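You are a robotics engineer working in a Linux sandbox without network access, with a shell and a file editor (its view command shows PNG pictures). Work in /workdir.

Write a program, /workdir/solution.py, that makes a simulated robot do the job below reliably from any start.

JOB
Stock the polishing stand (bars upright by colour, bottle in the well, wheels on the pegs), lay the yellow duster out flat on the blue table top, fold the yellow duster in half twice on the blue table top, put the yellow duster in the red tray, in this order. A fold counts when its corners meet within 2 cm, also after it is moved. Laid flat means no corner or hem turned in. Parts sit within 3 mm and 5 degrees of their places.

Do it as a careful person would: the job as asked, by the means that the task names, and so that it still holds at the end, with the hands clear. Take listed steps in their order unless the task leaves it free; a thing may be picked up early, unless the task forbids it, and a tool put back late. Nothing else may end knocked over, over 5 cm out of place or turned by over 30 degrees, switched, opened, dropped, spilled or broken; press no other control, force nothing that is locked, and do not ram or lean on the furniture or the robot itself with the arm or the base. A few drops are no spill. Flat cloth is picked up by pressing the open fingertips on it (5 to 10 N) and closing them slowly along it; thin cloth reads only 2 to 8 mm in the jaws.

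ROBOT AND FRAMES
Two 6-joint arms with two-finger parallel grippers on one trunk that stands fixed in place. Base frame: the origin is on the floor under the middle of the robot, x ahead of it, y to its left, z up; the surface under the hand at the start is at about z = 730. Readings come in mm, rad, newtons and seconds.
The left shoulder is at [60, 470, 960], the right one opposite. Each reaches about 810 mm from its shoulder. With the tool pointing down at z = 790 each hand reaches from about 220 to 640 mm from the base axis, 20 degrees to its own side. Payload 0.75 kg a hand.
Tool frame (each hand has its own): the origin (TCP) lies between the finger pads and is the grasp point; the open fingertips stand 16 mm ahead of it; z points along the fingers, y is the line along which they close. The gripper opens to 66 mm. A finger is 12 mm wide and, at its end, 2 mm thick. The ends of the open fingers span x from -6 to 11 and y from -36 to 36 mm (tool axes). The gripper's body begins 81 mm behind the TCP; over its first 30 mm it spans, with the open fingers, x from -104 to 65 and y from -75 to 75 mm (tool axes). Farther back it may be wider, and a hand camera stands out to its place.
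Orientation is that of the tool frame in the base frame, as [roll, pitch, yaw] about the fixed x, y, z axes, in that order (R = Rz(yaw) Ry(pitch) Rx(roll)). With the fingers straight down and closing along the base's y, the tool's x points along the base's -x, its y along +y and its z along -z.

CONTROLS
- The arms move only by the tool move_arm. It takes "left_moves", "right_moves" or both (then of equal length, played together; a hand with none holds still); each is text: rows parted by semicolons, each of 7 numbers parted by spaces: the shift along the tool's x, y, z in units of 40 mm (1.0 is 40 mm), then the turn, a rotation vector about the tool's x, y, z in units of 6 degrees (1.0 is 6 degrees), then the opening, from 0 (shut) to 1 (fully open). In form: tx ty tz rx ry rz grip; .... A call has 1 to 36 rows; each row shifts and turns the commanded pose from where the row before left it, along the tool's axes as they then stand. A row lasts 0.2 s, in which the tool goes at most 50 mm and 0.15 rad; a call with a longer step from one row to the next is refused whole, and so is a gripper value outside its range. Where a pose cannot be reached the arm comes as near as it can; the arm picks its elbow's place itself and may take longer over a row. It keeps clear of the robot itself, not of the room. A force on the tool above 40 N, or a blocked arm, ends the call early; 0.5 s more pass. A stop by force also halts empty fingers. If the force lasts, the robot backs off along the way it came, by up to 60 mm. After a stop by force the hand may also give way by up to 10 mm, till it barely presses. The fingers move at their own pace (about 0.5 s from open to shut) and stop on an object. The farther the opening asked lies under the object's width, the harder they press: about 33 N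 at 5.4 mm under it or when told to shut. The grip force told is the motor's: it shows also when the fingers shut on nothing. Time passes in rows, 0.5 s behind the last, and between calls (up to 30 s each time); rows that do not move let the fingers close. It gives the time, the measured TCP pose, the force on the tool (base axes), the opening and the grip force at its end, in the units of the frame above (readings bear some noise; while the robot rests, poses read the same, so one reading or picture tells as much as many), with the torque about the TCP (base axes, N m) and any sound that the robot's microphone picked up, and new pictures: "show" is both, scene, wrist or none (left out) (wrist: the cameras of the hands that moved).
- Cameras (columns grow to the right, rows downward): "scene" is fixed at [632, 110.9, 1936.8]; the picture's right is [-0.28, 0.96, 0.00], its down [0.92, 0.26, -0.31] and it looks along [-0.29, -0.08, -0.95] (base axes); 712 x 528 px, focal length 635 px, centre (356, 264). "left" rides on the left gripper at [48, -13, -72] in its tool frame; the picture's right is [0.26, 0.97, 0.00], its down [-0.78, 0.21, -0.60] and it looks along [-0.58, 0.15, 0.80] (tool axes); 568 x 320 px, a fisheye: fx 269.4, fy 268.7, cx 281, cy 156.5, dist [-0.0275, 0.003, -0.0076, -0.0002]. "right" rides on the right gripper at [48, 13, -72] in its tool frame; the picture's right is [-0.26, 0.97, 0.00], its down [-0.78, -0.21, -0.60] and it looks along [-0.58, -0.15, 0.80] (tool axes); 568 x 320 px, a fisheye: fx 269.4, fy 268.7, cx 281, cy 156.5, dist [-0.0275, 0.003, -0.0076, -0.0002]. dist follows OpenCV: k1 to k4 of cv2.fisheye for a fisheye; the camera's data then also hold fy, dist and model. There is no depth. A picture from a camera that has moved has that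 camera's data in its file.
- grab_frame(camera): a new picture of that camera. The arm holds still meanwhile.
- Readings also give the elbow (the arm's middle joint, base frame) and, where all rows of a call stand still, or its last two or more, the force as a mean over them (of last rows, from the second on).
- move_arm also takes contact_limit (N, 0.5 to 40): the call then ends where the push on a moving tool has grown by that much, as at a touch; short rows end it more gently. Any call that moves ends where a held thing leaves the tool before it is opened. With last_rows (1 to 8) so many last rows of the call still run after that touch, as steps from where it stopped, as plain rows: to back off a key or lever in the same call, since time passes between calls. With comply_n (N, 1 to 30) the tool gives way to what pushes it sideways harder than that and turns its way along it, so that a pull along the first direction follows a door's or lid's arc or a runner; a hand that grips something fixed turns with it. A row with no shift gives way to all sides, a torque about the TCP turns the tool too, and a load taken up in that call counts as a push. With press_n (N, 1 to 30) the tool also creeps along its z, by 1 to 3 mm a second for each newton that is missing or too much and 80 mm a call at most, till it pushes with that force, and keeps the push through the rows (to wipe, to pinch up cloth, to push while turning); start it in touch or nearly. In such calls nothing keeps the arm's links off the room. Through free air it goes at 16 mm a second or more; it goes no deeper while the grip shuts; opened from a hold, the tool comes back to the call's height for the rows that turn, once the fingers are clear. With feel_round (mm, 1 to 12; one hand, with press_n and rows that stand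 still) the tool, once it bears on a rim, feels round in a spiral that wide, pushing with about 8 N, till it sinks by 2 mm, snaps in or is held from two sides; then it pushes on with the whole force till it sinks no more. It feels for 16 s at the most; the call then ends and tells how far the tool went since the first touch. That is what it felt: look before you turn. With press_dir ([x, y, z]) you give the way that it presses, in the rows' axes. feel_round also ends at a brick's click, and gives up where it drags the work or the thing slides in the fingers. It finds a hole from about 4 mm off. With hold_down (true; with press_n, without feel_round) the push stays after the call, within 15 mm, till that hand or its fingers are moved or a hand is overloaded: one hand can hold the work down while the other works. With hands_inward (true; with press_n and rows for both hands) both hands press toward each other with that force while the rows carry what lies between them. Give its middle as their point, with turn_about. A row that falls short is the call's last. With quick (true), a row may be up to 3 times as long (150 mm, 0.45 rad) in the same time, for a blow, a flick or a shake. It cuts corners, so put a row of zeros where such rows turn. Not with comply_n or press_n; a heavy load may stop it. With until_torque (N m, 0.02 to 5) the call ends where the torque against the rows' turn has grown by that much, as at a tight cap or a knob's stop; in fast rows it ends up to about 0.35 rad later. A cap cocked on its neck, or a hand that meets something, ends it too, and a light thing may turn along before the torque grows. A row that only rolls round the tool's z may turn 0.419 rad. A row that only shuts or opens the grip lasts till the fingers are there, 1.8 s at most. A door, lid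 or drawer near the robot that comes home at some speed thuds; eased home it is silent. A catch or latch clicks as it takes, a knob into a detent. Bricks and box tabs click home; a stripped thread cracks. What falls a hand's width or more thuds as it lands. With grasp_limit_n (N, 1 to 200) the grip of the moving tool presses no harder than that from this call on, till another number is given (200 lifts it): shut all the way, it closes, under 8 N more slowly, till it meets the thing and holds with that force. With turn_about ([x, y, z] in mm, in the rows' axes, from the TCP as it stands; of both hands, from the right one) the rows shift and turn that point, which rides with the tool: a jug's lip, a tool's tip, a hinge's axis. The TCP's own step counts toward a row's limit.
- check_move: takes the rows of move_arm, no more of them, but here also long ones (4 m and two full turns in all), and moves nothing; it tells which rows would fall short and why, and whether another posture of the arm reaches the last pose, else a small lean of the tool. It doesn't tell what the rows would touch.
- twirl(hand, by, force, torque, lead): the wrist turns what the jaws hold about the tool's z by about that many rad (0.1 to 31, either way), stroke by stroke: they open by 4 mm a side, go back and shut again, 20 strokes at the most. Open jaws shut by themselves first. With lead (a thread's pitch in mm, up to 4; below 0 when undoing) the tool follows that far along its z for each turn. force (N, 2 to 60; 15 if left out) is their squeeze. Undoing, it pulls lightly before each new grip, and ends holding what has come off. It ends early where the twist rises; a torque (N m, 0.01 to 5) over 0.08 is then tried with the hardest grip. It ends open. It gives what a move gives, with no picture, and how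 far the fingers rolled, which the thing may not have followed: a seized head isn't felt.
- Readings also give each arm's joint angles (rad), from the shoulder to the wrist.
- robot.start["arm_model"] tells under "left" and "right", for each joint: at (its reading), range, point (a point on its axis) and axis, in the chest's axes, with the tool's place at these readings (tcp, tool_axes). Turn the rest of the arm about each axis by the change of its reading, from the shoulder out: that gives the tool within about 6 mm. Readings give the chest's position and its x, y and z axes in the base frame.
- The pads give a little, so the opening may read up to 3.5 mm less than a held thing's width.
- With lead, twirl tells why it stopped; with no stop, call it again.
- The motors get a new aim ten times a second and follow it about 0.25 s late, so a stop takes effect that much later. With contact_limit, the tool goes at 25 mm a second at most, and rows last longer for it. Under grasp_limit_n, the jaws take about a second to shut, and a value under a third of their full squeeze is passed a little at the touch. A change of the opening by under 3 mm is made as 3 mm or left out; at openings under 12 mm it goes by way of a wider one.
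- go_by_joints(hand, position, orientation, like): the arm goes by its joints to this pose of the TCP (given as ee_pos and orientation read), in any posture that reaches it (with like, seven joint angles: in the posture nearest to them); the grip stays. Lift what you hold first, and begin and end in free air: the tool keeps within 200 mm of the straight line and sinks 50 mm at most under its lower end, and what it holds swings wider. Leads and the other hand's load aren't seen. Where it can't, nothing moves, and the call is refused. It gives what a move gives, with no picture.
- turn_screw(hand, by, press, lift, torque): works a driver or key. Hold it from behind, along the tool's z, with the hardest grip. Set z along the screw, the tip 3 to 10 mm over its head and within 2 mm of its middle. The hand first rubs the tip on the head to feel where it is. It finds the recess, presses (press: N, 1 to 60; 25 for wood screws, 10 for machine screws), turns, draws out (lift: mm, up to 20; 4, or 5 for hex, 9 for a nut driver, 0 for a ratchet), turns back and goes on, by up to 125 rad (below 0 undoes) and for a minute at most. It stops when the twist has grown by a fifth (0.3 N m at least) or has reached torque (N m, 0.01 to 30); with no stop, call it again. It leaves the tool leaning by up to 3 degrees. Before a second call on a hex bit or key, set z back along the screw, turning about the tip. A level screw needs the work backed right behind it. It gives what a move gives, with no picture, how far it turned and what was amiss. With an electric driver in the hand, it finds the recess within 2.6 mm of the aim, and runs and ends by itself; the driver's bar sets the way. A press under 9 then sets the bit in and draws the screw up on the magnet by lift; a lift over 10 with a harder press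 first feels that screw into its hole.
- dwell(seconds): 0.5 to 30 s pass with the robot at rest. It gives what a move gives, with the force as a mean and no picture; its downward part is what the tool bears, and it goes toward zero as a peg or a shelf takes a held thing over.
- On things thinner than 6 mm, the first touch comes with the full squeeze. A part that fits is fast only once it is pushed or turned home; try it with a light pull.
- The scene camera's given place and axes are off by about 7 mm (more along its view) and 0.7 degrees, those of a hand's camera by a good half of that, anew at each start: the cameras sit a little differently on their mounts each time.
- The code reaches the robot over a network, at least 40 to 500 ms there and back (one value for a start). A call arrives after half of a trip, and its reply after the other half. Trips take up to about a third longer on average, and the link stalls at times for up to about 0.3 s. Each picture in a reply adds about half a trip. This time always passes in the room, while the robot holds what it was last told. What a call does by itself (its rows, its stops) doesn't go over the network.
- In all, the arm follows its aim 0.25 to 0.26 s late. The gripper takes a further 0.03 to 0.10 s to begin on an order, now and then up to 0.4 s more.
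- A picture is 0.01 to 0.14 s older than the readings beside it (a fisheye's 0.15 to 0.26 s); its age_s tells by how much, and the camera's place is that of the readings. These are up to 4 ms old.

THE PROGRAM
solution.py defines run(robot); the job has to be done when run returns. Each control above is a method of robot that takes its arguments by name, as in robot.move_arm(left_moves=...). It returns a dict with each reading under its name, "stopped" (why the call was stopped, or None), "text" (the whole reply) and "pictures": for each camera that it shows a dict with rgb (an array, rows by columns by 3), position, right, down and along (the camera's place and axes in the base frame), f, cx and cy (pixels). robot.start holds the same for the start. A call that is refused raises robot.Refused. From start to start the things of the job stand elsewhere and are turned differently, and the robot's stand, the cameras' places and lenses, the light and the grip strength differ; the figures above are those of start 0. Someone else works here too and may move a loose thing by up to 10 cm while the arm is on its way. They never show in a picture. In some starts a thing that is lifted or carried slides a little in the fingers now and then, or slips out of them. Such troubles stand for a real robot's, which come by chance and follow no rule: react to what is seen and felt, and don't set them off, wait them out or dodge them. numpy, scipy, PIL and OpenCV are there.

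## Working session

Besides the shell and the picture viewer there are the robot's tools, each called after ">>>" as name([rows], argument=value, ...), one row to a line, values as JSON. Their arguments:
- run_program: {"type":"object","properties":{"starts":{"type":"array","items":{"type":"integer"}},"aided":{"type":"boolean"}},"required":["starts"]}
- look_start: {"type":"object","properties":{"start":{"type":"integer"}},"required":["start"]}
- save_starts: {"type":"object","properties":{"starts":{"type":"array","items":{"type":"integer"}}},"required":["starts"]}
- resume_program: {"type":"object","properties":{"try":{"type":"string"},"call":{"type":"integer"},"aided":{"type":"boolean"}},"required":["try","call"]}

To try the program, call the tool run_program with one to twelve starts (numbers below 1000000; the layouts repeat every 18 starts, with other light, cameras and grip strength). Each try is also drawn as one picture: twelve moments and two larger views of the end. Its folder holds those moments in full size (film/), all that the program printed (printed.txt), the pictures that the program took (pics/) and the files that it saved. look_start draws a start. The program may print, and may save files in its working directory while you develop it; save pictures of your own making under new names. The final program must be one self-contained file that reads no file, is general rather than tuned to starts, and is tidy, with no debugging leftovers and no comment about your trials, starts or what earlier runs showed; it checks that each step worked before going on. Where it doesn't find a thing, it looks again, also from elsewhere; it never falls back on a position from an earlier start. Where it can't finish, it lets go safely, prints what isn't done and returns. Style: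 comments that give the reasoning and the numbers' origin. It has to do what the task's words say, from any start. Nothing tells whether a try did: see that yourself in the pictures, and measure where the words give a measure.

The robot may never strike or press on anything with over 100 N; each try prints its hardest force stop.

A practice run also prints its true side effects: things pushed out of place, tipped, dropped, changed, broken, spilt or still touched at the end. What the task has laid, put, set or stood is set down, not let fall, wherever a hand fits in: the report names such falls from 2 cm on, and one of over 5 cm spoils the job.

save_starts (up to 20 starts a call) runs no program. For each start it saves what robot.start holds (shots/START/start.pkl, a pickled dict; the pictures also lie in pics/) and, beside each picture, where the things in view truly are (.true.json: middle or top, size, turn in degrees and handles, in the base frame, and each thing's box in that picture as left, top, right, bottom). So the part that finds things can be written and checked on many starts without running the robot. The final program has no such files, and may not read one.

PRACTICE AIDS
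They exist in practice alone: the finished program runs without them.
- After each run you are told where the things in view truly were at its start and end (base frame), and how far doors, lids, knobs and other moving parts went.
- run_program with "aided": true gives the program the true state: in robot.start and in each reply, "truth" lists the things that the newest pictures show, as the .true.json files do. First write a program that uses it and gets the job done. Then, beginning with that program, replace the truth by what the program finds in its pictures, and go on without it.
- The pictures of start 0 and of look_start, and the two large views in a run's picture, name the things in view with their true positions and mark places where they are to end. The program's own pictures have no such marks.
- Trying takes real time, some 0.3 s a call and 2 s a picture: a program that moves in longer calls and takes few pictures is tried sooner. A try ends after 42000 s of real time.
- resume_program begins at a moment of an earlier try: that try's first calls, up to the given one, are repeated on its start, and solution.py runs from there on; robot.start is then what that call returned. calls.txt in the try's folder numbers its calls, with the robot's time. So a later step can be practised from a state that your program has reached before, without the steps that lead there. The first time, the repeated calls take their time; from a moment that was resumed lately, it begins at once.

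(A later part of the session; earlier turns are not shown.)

View /workdir/v/a.png

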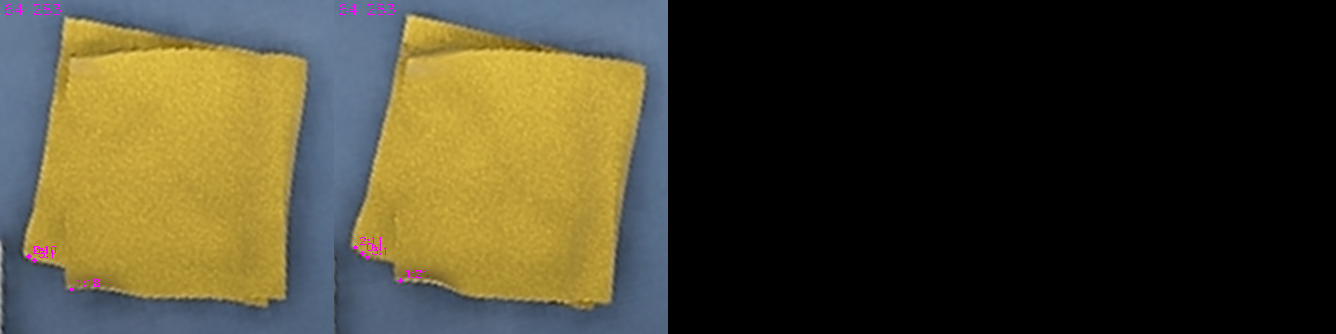

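```bash
cd /workdir; ls; wc -l src/*.py dev/*.py sim/*.py | tail -150
```

```text
__pycache__
b.sh
build.py
dev
kin0.py
mont.py
pics
runs
shots
sim
solution.py
src
src_old1
src_old10
src_old2
src_old3
src_old4
src_old5
src_old6
src_old7
src_old8
src_old9
start0
v
zoom.py
   103 src/00_head.py
   218 src/10_arm.py
   219 src/20_vision.py
   306 src/30_world.py
   218 src/40_parts.py
    78 src/45_room.py
   365 src/50_stock.py
   232 src/55_cloth.py
   254 src/60_hands.py
   326 src/70_duster.py
   158 src/80_fold.py
    35 src/90_job.py
    32 dev/ba0.py
    28 dev/cam0.py
    59 dev/chain.py
    87 dev/debug.py
    26 dev/dry.py
    40 dev/emod.py
     3 dev/exp.py
    40 dev/exp_old.py
    24 dev/fing.py
   123 dev/folds.py
    94 dev/folds_old.py
   295 dev/folds_old2.py
    19 dev/hm.py
    24 dev/kin0.py
    10 dev/lg.py
  2534 dev/lib.py
    20 dev/loss.py
    38 dev/main_c1.py
    18 dev/main_c2.py
    17 dev/main_cal.py
    40 dev/main_d1.py
    14 dev/main_d2.py
    27 dev/main_d3.py
    10 dev/main_d4.py
    21 dev/main_e1.py
    29 dev/main_e2.py
    18 dev/main_e3.py
    18 dev/main_e4.py
    33 dev/main_f1.py
    16 dev/main_fr.py
    21 dev/main_g.py
    43 dev/main_g1.py
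    41 dev/main_g2.py
    30 dev/main_g3.py
    44 dev/main_g4.py
    14 dev/main_h.py
    25 dev/main_h1.py
    29 dev/main_h2.py
    12 dev/main_h3.py
    73 dev/main_k1.py
    82 dev/main_k2.py
   104 dev/main_k3.py
    31 dev/main_k4.py
     7 dev/main_k5.py
    17 dev/main_p1.py
    16 dev/main_p2.py
    20 dev/main_p3.py
    16 dev/main_s1.py
    33 dev/main_w1.py
    17 dev/off.py
    24 dev/pin.py
    18 dev/raw.py
    14 dev/rect.py
    20 dev/rect2.py
    30 dev/replay.py
    12 dev/seq.py
    87 dev/sfit.py
    30 dev/sv.py
    13 dev/t1.py
    13 dev/t10.py
    28 dev/t11.py
    10 dev/t12.py
    12 dev/t13.py
     9 dev/t14.py
     6 dev/t15.py
    22 dev/t16.py
     4 dev/t17.py
    25 dev/t18.py
    38 dev/t19.py
    23 dev/t2.py
    11 dev/t20.py
    13 dev/t21.py
    20 dev/t22.py
    13 dev/t23.py
    22 dev/t24.py
    14 dev/t25.py
    14 dev/t26.py
    12 dev/t27.py
     7 dev/t28.py
    20 dev/t29.py
     9 dev/t3.py
     7 dev/t30.py
    19 dev/t31.py
    19 dev/t32.py
     9 dev/t33.py
    17 dev/t34.py
    14 dev/t35.py
    14 dev/t36.py
     8 dev/t4.py
    12 dev/t40.py
    20 dev/t41.py
    19 dev/t42.py
    19 dev/t43.py
    19 dev/t44.py
    16 dev/t45.py
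    21 dev/t46.py
    34 dev/t47.py
     9 dev/t48.py
    26 dev/t5.py
    12 dev/t50.py
    27 dev/t51.py
    13 dev/t52.py
     8 dev/t6.py
    14 dev/t60.py
     5 dev/t61.py
    10 dev/t62.py
    24 dev/t63.py
    16 dev/t64.py
    15 dev/t7.py
    20 dev/t70.py
    20 dev/t8.py
    11 dev/t9.py
    14 dev/traymove.py
    15 dev/tri.py
    25 dev/tstat.py
    31 dev/tv.py
    11 sim/an.py
   115 sim/cl.py
    96 sim/cl_mj.py
     5 sim/e0.py
     7 sim/e1.py
     9 sim/e2.py
    10 sim/e3.py
    12 sim/e4.py
     3 sim/j1.py
    21 sim/j10.py
    33 sim/j11.py
     4 sim/j2.py
     8 sim/j3.py
     8 sim/j4.py
    16 sim/j5.py
    19 sim/j6.py
     5 sim/j7.py
     3 sim/j8.py
     3 sim/j9.py
    85 sim/rig.py
    25 sim/sweep.py
  8617 total
```

```bash
cd /workdir; cat src/80_fold.py src/90_job.py
```

```text
# ---------------------------------------------------------------- folding, and the tray

HALF = SIDE / 2
SPINE_SPAN = 46.0                       # a pinch this wide bends the duster sharply where the first fold is to be
SKEW = -8 * DEG                         # laid so turned, the strip asks for less of the right arm's reach
SPINE_X = PLATFORM_X + 145
SCOOP = 19.0                            # a finger that goes deeper under the packet pushes its layers along


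def gliding(arm, stations, speed):
    """A path from where a hand stands through stations. Each has a point for the fingertips and, in degrees,
    the heading, the lean, and how far the fingers trail behind as the hand goes to its left."""
    heading, pitch, back = Rotation.from_matrix(arm.pose.R @ DOWN).as_euler("ZXY", degrees=True)
    rows = paced([(*tips(arm), heading, -back, -pitch), *((*point, *angles) for point, *angles in stations)], speed)
    return [tips_at(row[:3], *row[3:] * (DEG, DEG, -DEG)) for row in rows[1:]]


def upper_finger(pose):
    """The direction from the lower finger to the upper one."""
    return pose.R[:, 1] * np.sign(pose.R[2, 1])


class Folder(Spreader):

    def fold_across(self, cloth):
        """The first fold. Both hands lift the duster by its middle line, so that the halves hang down evenly
        and no corner is bent in the jaws. Then they draw it back onto the table, with the hems trailing."""
        middle, ahead, _ = cloth.frame()
        corners = cloth.quad()
        right, left = (corners[np.argsort(side * corners @ left_of(ahead))[:2]].mean(0) for side in (1, -1))
        across = unit(left - right)
        centre, width = cloth.chord((left + right) / 2, across, 24)
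        pair = self.best_pair(*(self.pinch_options(arm, centre + side * (width / 2 - 8) * across, across, (0,), SPINE_SPAN)
                                for arm, side in zip(self.arms, (1, -1))))
        if not pair:
            self.slide(cloth, -angle_of(ahead), self.bed - (5, 8))
            raise Lost
        # A little tension, and the slack that the duster lay with, keep the fold straight between the hands.
        apart = self.pinch_both(*pair[1:], SPINE_SPAN, together=True) + 4 + np.clip(0.7 * (SIDE - width), 0, 6)
        # At both ends of the strip there has to be room for a finger: beside the stand, and beside the tray's rim.
        end = np.array([SPINE_X, np.clip(100, self.lane[0] + HALF + 37, self.lane[1] - HALF - 29)])
        hang, way = HALF - SPINE_SPAN / 2 + 3, rot_z(SKEW)[:2, 0]
        # The hems touch down at once and are swept 60 mm along the table, so that they can't turn under.
        # Then the hands come down on the arc on which a chain that drags on the table is just taut.
        start = end + (hang + 60) * way
        lay = [(hang + 48, hang + 2), (hang, 0.86 * hang), (0.72 * hang, 0.72 * hang), (0.45 * hang, 0.56 * hang),
               (0.2 * hang, 0.32 * hang), (3, 22), (0, 9)]
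        self.carry_both([at(middle, 0.6 * hang), at(middle, hang + 25), at(start, hang + 25)], apart, 15, yaw=SKEW)
        self.carry_both([at(end + step * way, height) for step, height in lay], apart, 20, yaw=SKEW)
        self.let_go(*self.arms)

    def raise_ruck(self, cloth):
        """Take the strip by its middle. A plain pinch there gets the top layer only. But at the first fold the layers
        are joined, and lifted by that they rise in a ruck right across the strip, which the jaws can take from the sides."""
        arm, (middle, ahead, _) = self.left, cloth.frame()
        centre, depth = cloth.chord(middle, ahead, 24)
        edge, heading = cloth.chord(centre - (depth / 2 - 25) * ahead, left_of(ahead))[0] - 25 * ahead, angle_of(ahead) / DEG

        def path(*stations):
            return gliding(arm, [(at(edge + step * ahead, height), heading, lean, 0) for step, height, lean in stations], 12)

        self.pinch(arm, tips_at(at(edge + 12 * ahead, 0), heading * DEG), SPINE_SPAN)
        self.bear({arm: path((20, 78, 15), (16, 32, 4.5))})
        # Half open, the jaws keep the ruck upright while they slide along it.
        self.hold_still({arm: [24, 44]}, 2)
        self.play({arm: path((depth / 2, 32, 0), (depth / 2, 9, 0))})
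        widths = closing(44, 7)
        self.hold_still({arm: widths}, len(widths), grasp_limit_n=200)
        note("held", arm.width, tips(arm))
        self.check_hold(arm)

    def fold_along(self, cloth):
        """The second fold, made like the first: the left hand hangs the strip from its middle, and lays it toward the tray."""
        self.raise_ruck(cloth)
        arm, hang = self.left, HALF - 40
        end = np.array([tips(arm)[0] + 10, self.lane[1] - 95])
        # The ends meet the table at a shallow angle, or they would buckle. The fingers trail more and more,
        # so that the piece in the jaws comes to lie ahead of them.
        sweep, trail = next(((sweep, trail) for sweep in (125, 100, 75) for trail in (20, 25, 30)
                             if arm.room(tips_at(at(end - (hang + sweep) * Y, hang), 0, -3 * DEG, -trail * DEG)) > 0.03), (75, 35))
        lay = [(hang + sweep, hang + 35, trail), (hang + sweep - 10, hang + 15, trail), (hang, 0.85 * hang, 20),
               (0.72 * hang, 0.72 * hang, 32), (0.45 * hang, 0.55 * hang, 45), (0.2 * hang, 0.32 * hang, 45), (5, 22, 45), (0, 11, 45)]
        note("sweep", sweep, trail)
        self.bear({arm: line(arm.pose, hovering(arm.pose, hang + 40), 14)})
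        self.bear({arm: gliding(arm, [(at(end - step * Y, height), 0, -3, trail) for step, height, trail in lay], 18)})
        # The lower finger stays while the jaws open, and is then drawn out from under the fold.
        upper, widths = upper_finger(arm.pose), np.array([13.0, 22.0])
        self.play({arm: [arm.pose.moved(upper * width / 2) for width in widths]}, {arm: widths})
        self.go(arm, arm.pose.moved((0, 36, 8)), arm.pose.moved((0, 50, 40)), speed=12)
        self.go(arm, hovering(arm.pose, FLIGHT), speed=20)
        self.park(arm)
        self.pat(self.duster(3 * LAYER))

    def pat(self, cloth):
        """What was in the jaws may still stand up. Both fingertips tip it over, on the arc on which it has to fall."""
        arm, (middle, ahead, size) = self.left, cloth.frame()
        report(self, "unpatted", cloth)  # dbg
        out = left_of(ahead)
        for aside in (-32, 32):
            spot = middle + aside * ahead + (HALF - size[1] / 2 - 20) * out
            path = [tips_at(at(spot - step * out, height), angle_of(-out)) for step, height in ((22, 55), (9, 36), (2, 22), (0, 12), (0, 55))]
            self.fly(arm, path[0], opening=50)
            self.go(arm, *path[1:], speed=12)

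    def scoop(self, cloth):
        """Take the packet by the middle of its second fold, which bulges so that a slanting finger slides under it."""
        arm, (middle, ahead, size) = self.left, cloth.frame()
        out, widths = np.r_[left_of(ahead), 0], closing(40, 7)
        # Any lower, the fingertip would stick on the table.
        shut = tips_at(at(middle, 4.5) + (size[1] / 2 - SCOOP) * out, angle_of(ahead), -8 * DEG, -38 * DEG)
        gaping = shut.moved(20 * upper_finger(shut))
        before = gaping.moved((SCOOP + 10) * out)
        note("scoop", arm.room(before), arm.room(shut), self.obstacles().clearance(before(hand_points(40))))
        self.fly(arm, before.raised(60), opening=40)
        self.go(arm, before.raised(4), speed=15)
        self.settle({arm: before})
        self.go(arm, gaping, speed=6)
        self.play({arm: [shut.moved(max(width, 6) / 2 * upper_finger(shut)) for width in widths]}, {arm: widths})
        note("held", arm.width)
        self.check_hold(arm)

    def into_tray(self, cloth):
        """Draw the packet over the rim into the tray. Hung up, its layers would shift on each other."""
        self.scoop(cloth)
        arm, way, heading = self.left, self.tray.R[:2, 1], self.tray.yaw / DEG
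        end = self.tray.p[:2] + (HALF / 2 - SCOOP + 10) * way
        stations = [(at(tips(arm)[:2] + 12 * way, 40), angle_of(cloth.frame()[1]) / DEG, -8, 38)]
        stations += [(at(end - step * way, height), heading, -8, trail)
                     for step, height, trail in ((170, 70, 30), (70, 70, 28), (15, 36, 28), (0, 15, 25))]
        self.bear({arm: gliding(arm, stations, 14)})
        self.let_go(arm)

    def in_tray(self, cloth):
        return np.abs(self.tray.inv()(np.c_[cloth.outline, np.zeros(len(cloth.outline))])[:, :2]).max() < TRAY_HALF

    def fold_and_stow(self, cloth):
        """Take the flat duster through both folds and into the tray. False if it has to be spread anew."""
        # Each step with the height at which the outline then lies, and the test that it has to pass.
        steps = [(self.fold_across, 2 * LAYER, lambda cloth: cloth.folded(SIDE)),
                 (self.fold_along, 3 * LAYER, lambda cloth: cloth.folded(HALF)),
                 (self.into_tray, 3 * LAYER + TRAY_FLOOR, lambda cloth: cloth.folded(HALF) and self.in_tray(cloth))]
        as_before = lambda cloth: cloth.flat(BLUNT + 4)
        for step, height, worked in steps:
            for _ in range(4):
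                try:
                    step(cloth)
                except Lost:
                    note("LOST", step.__name__, [l.split(", in ")[1] for l in traceback.format_exc().split("\n") if ", in " in l][1:])
                    pass
                self.release()
                cloth = self.duster(height)
                report(self, step.__name__, cloth, worked(cloth))  # dbg
                if worked(cloth) or not as_before(cloth):
                    break
            if not worked(cloth):
                return False
            as_before = worked
        return True
# ---------------------------------------------------------------- the job

def see_to_stand(world):
    """Stock the stand. Returns what isn't done."""
    try:
        world.stock()
    except Failed as reason:
        world.park()
        return [str(reason)]
    return []


def see_to_duster(world):
    """Spread, fold and stow the duster, anew if a fold comes out untidy. Returns what isn't done."""
    try:
        while not world.fold_and_stow(world.spread()):
            pass
    except (Failed, Lost):
        return ["the duster is not folded twice and in the tray"]
    return []


def run(robot):
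    world = Folder(robot)
    try:
        world.calibrate()
        if not any(world.find_tray(world.look()) for _ in range(3)):
            raise Failed("the tray was not found")
        see_to_stand(world)
        # The duster has been swung about beside the stand, so that is checked once more in the end.
        undone = see_to_duster(world) + see_to_stand(world)
    except (Failed, robot.Refused) as reason:
        undone = ["the job: %s" % reason]
    for words in undone:
        print("Not done:", words)
```

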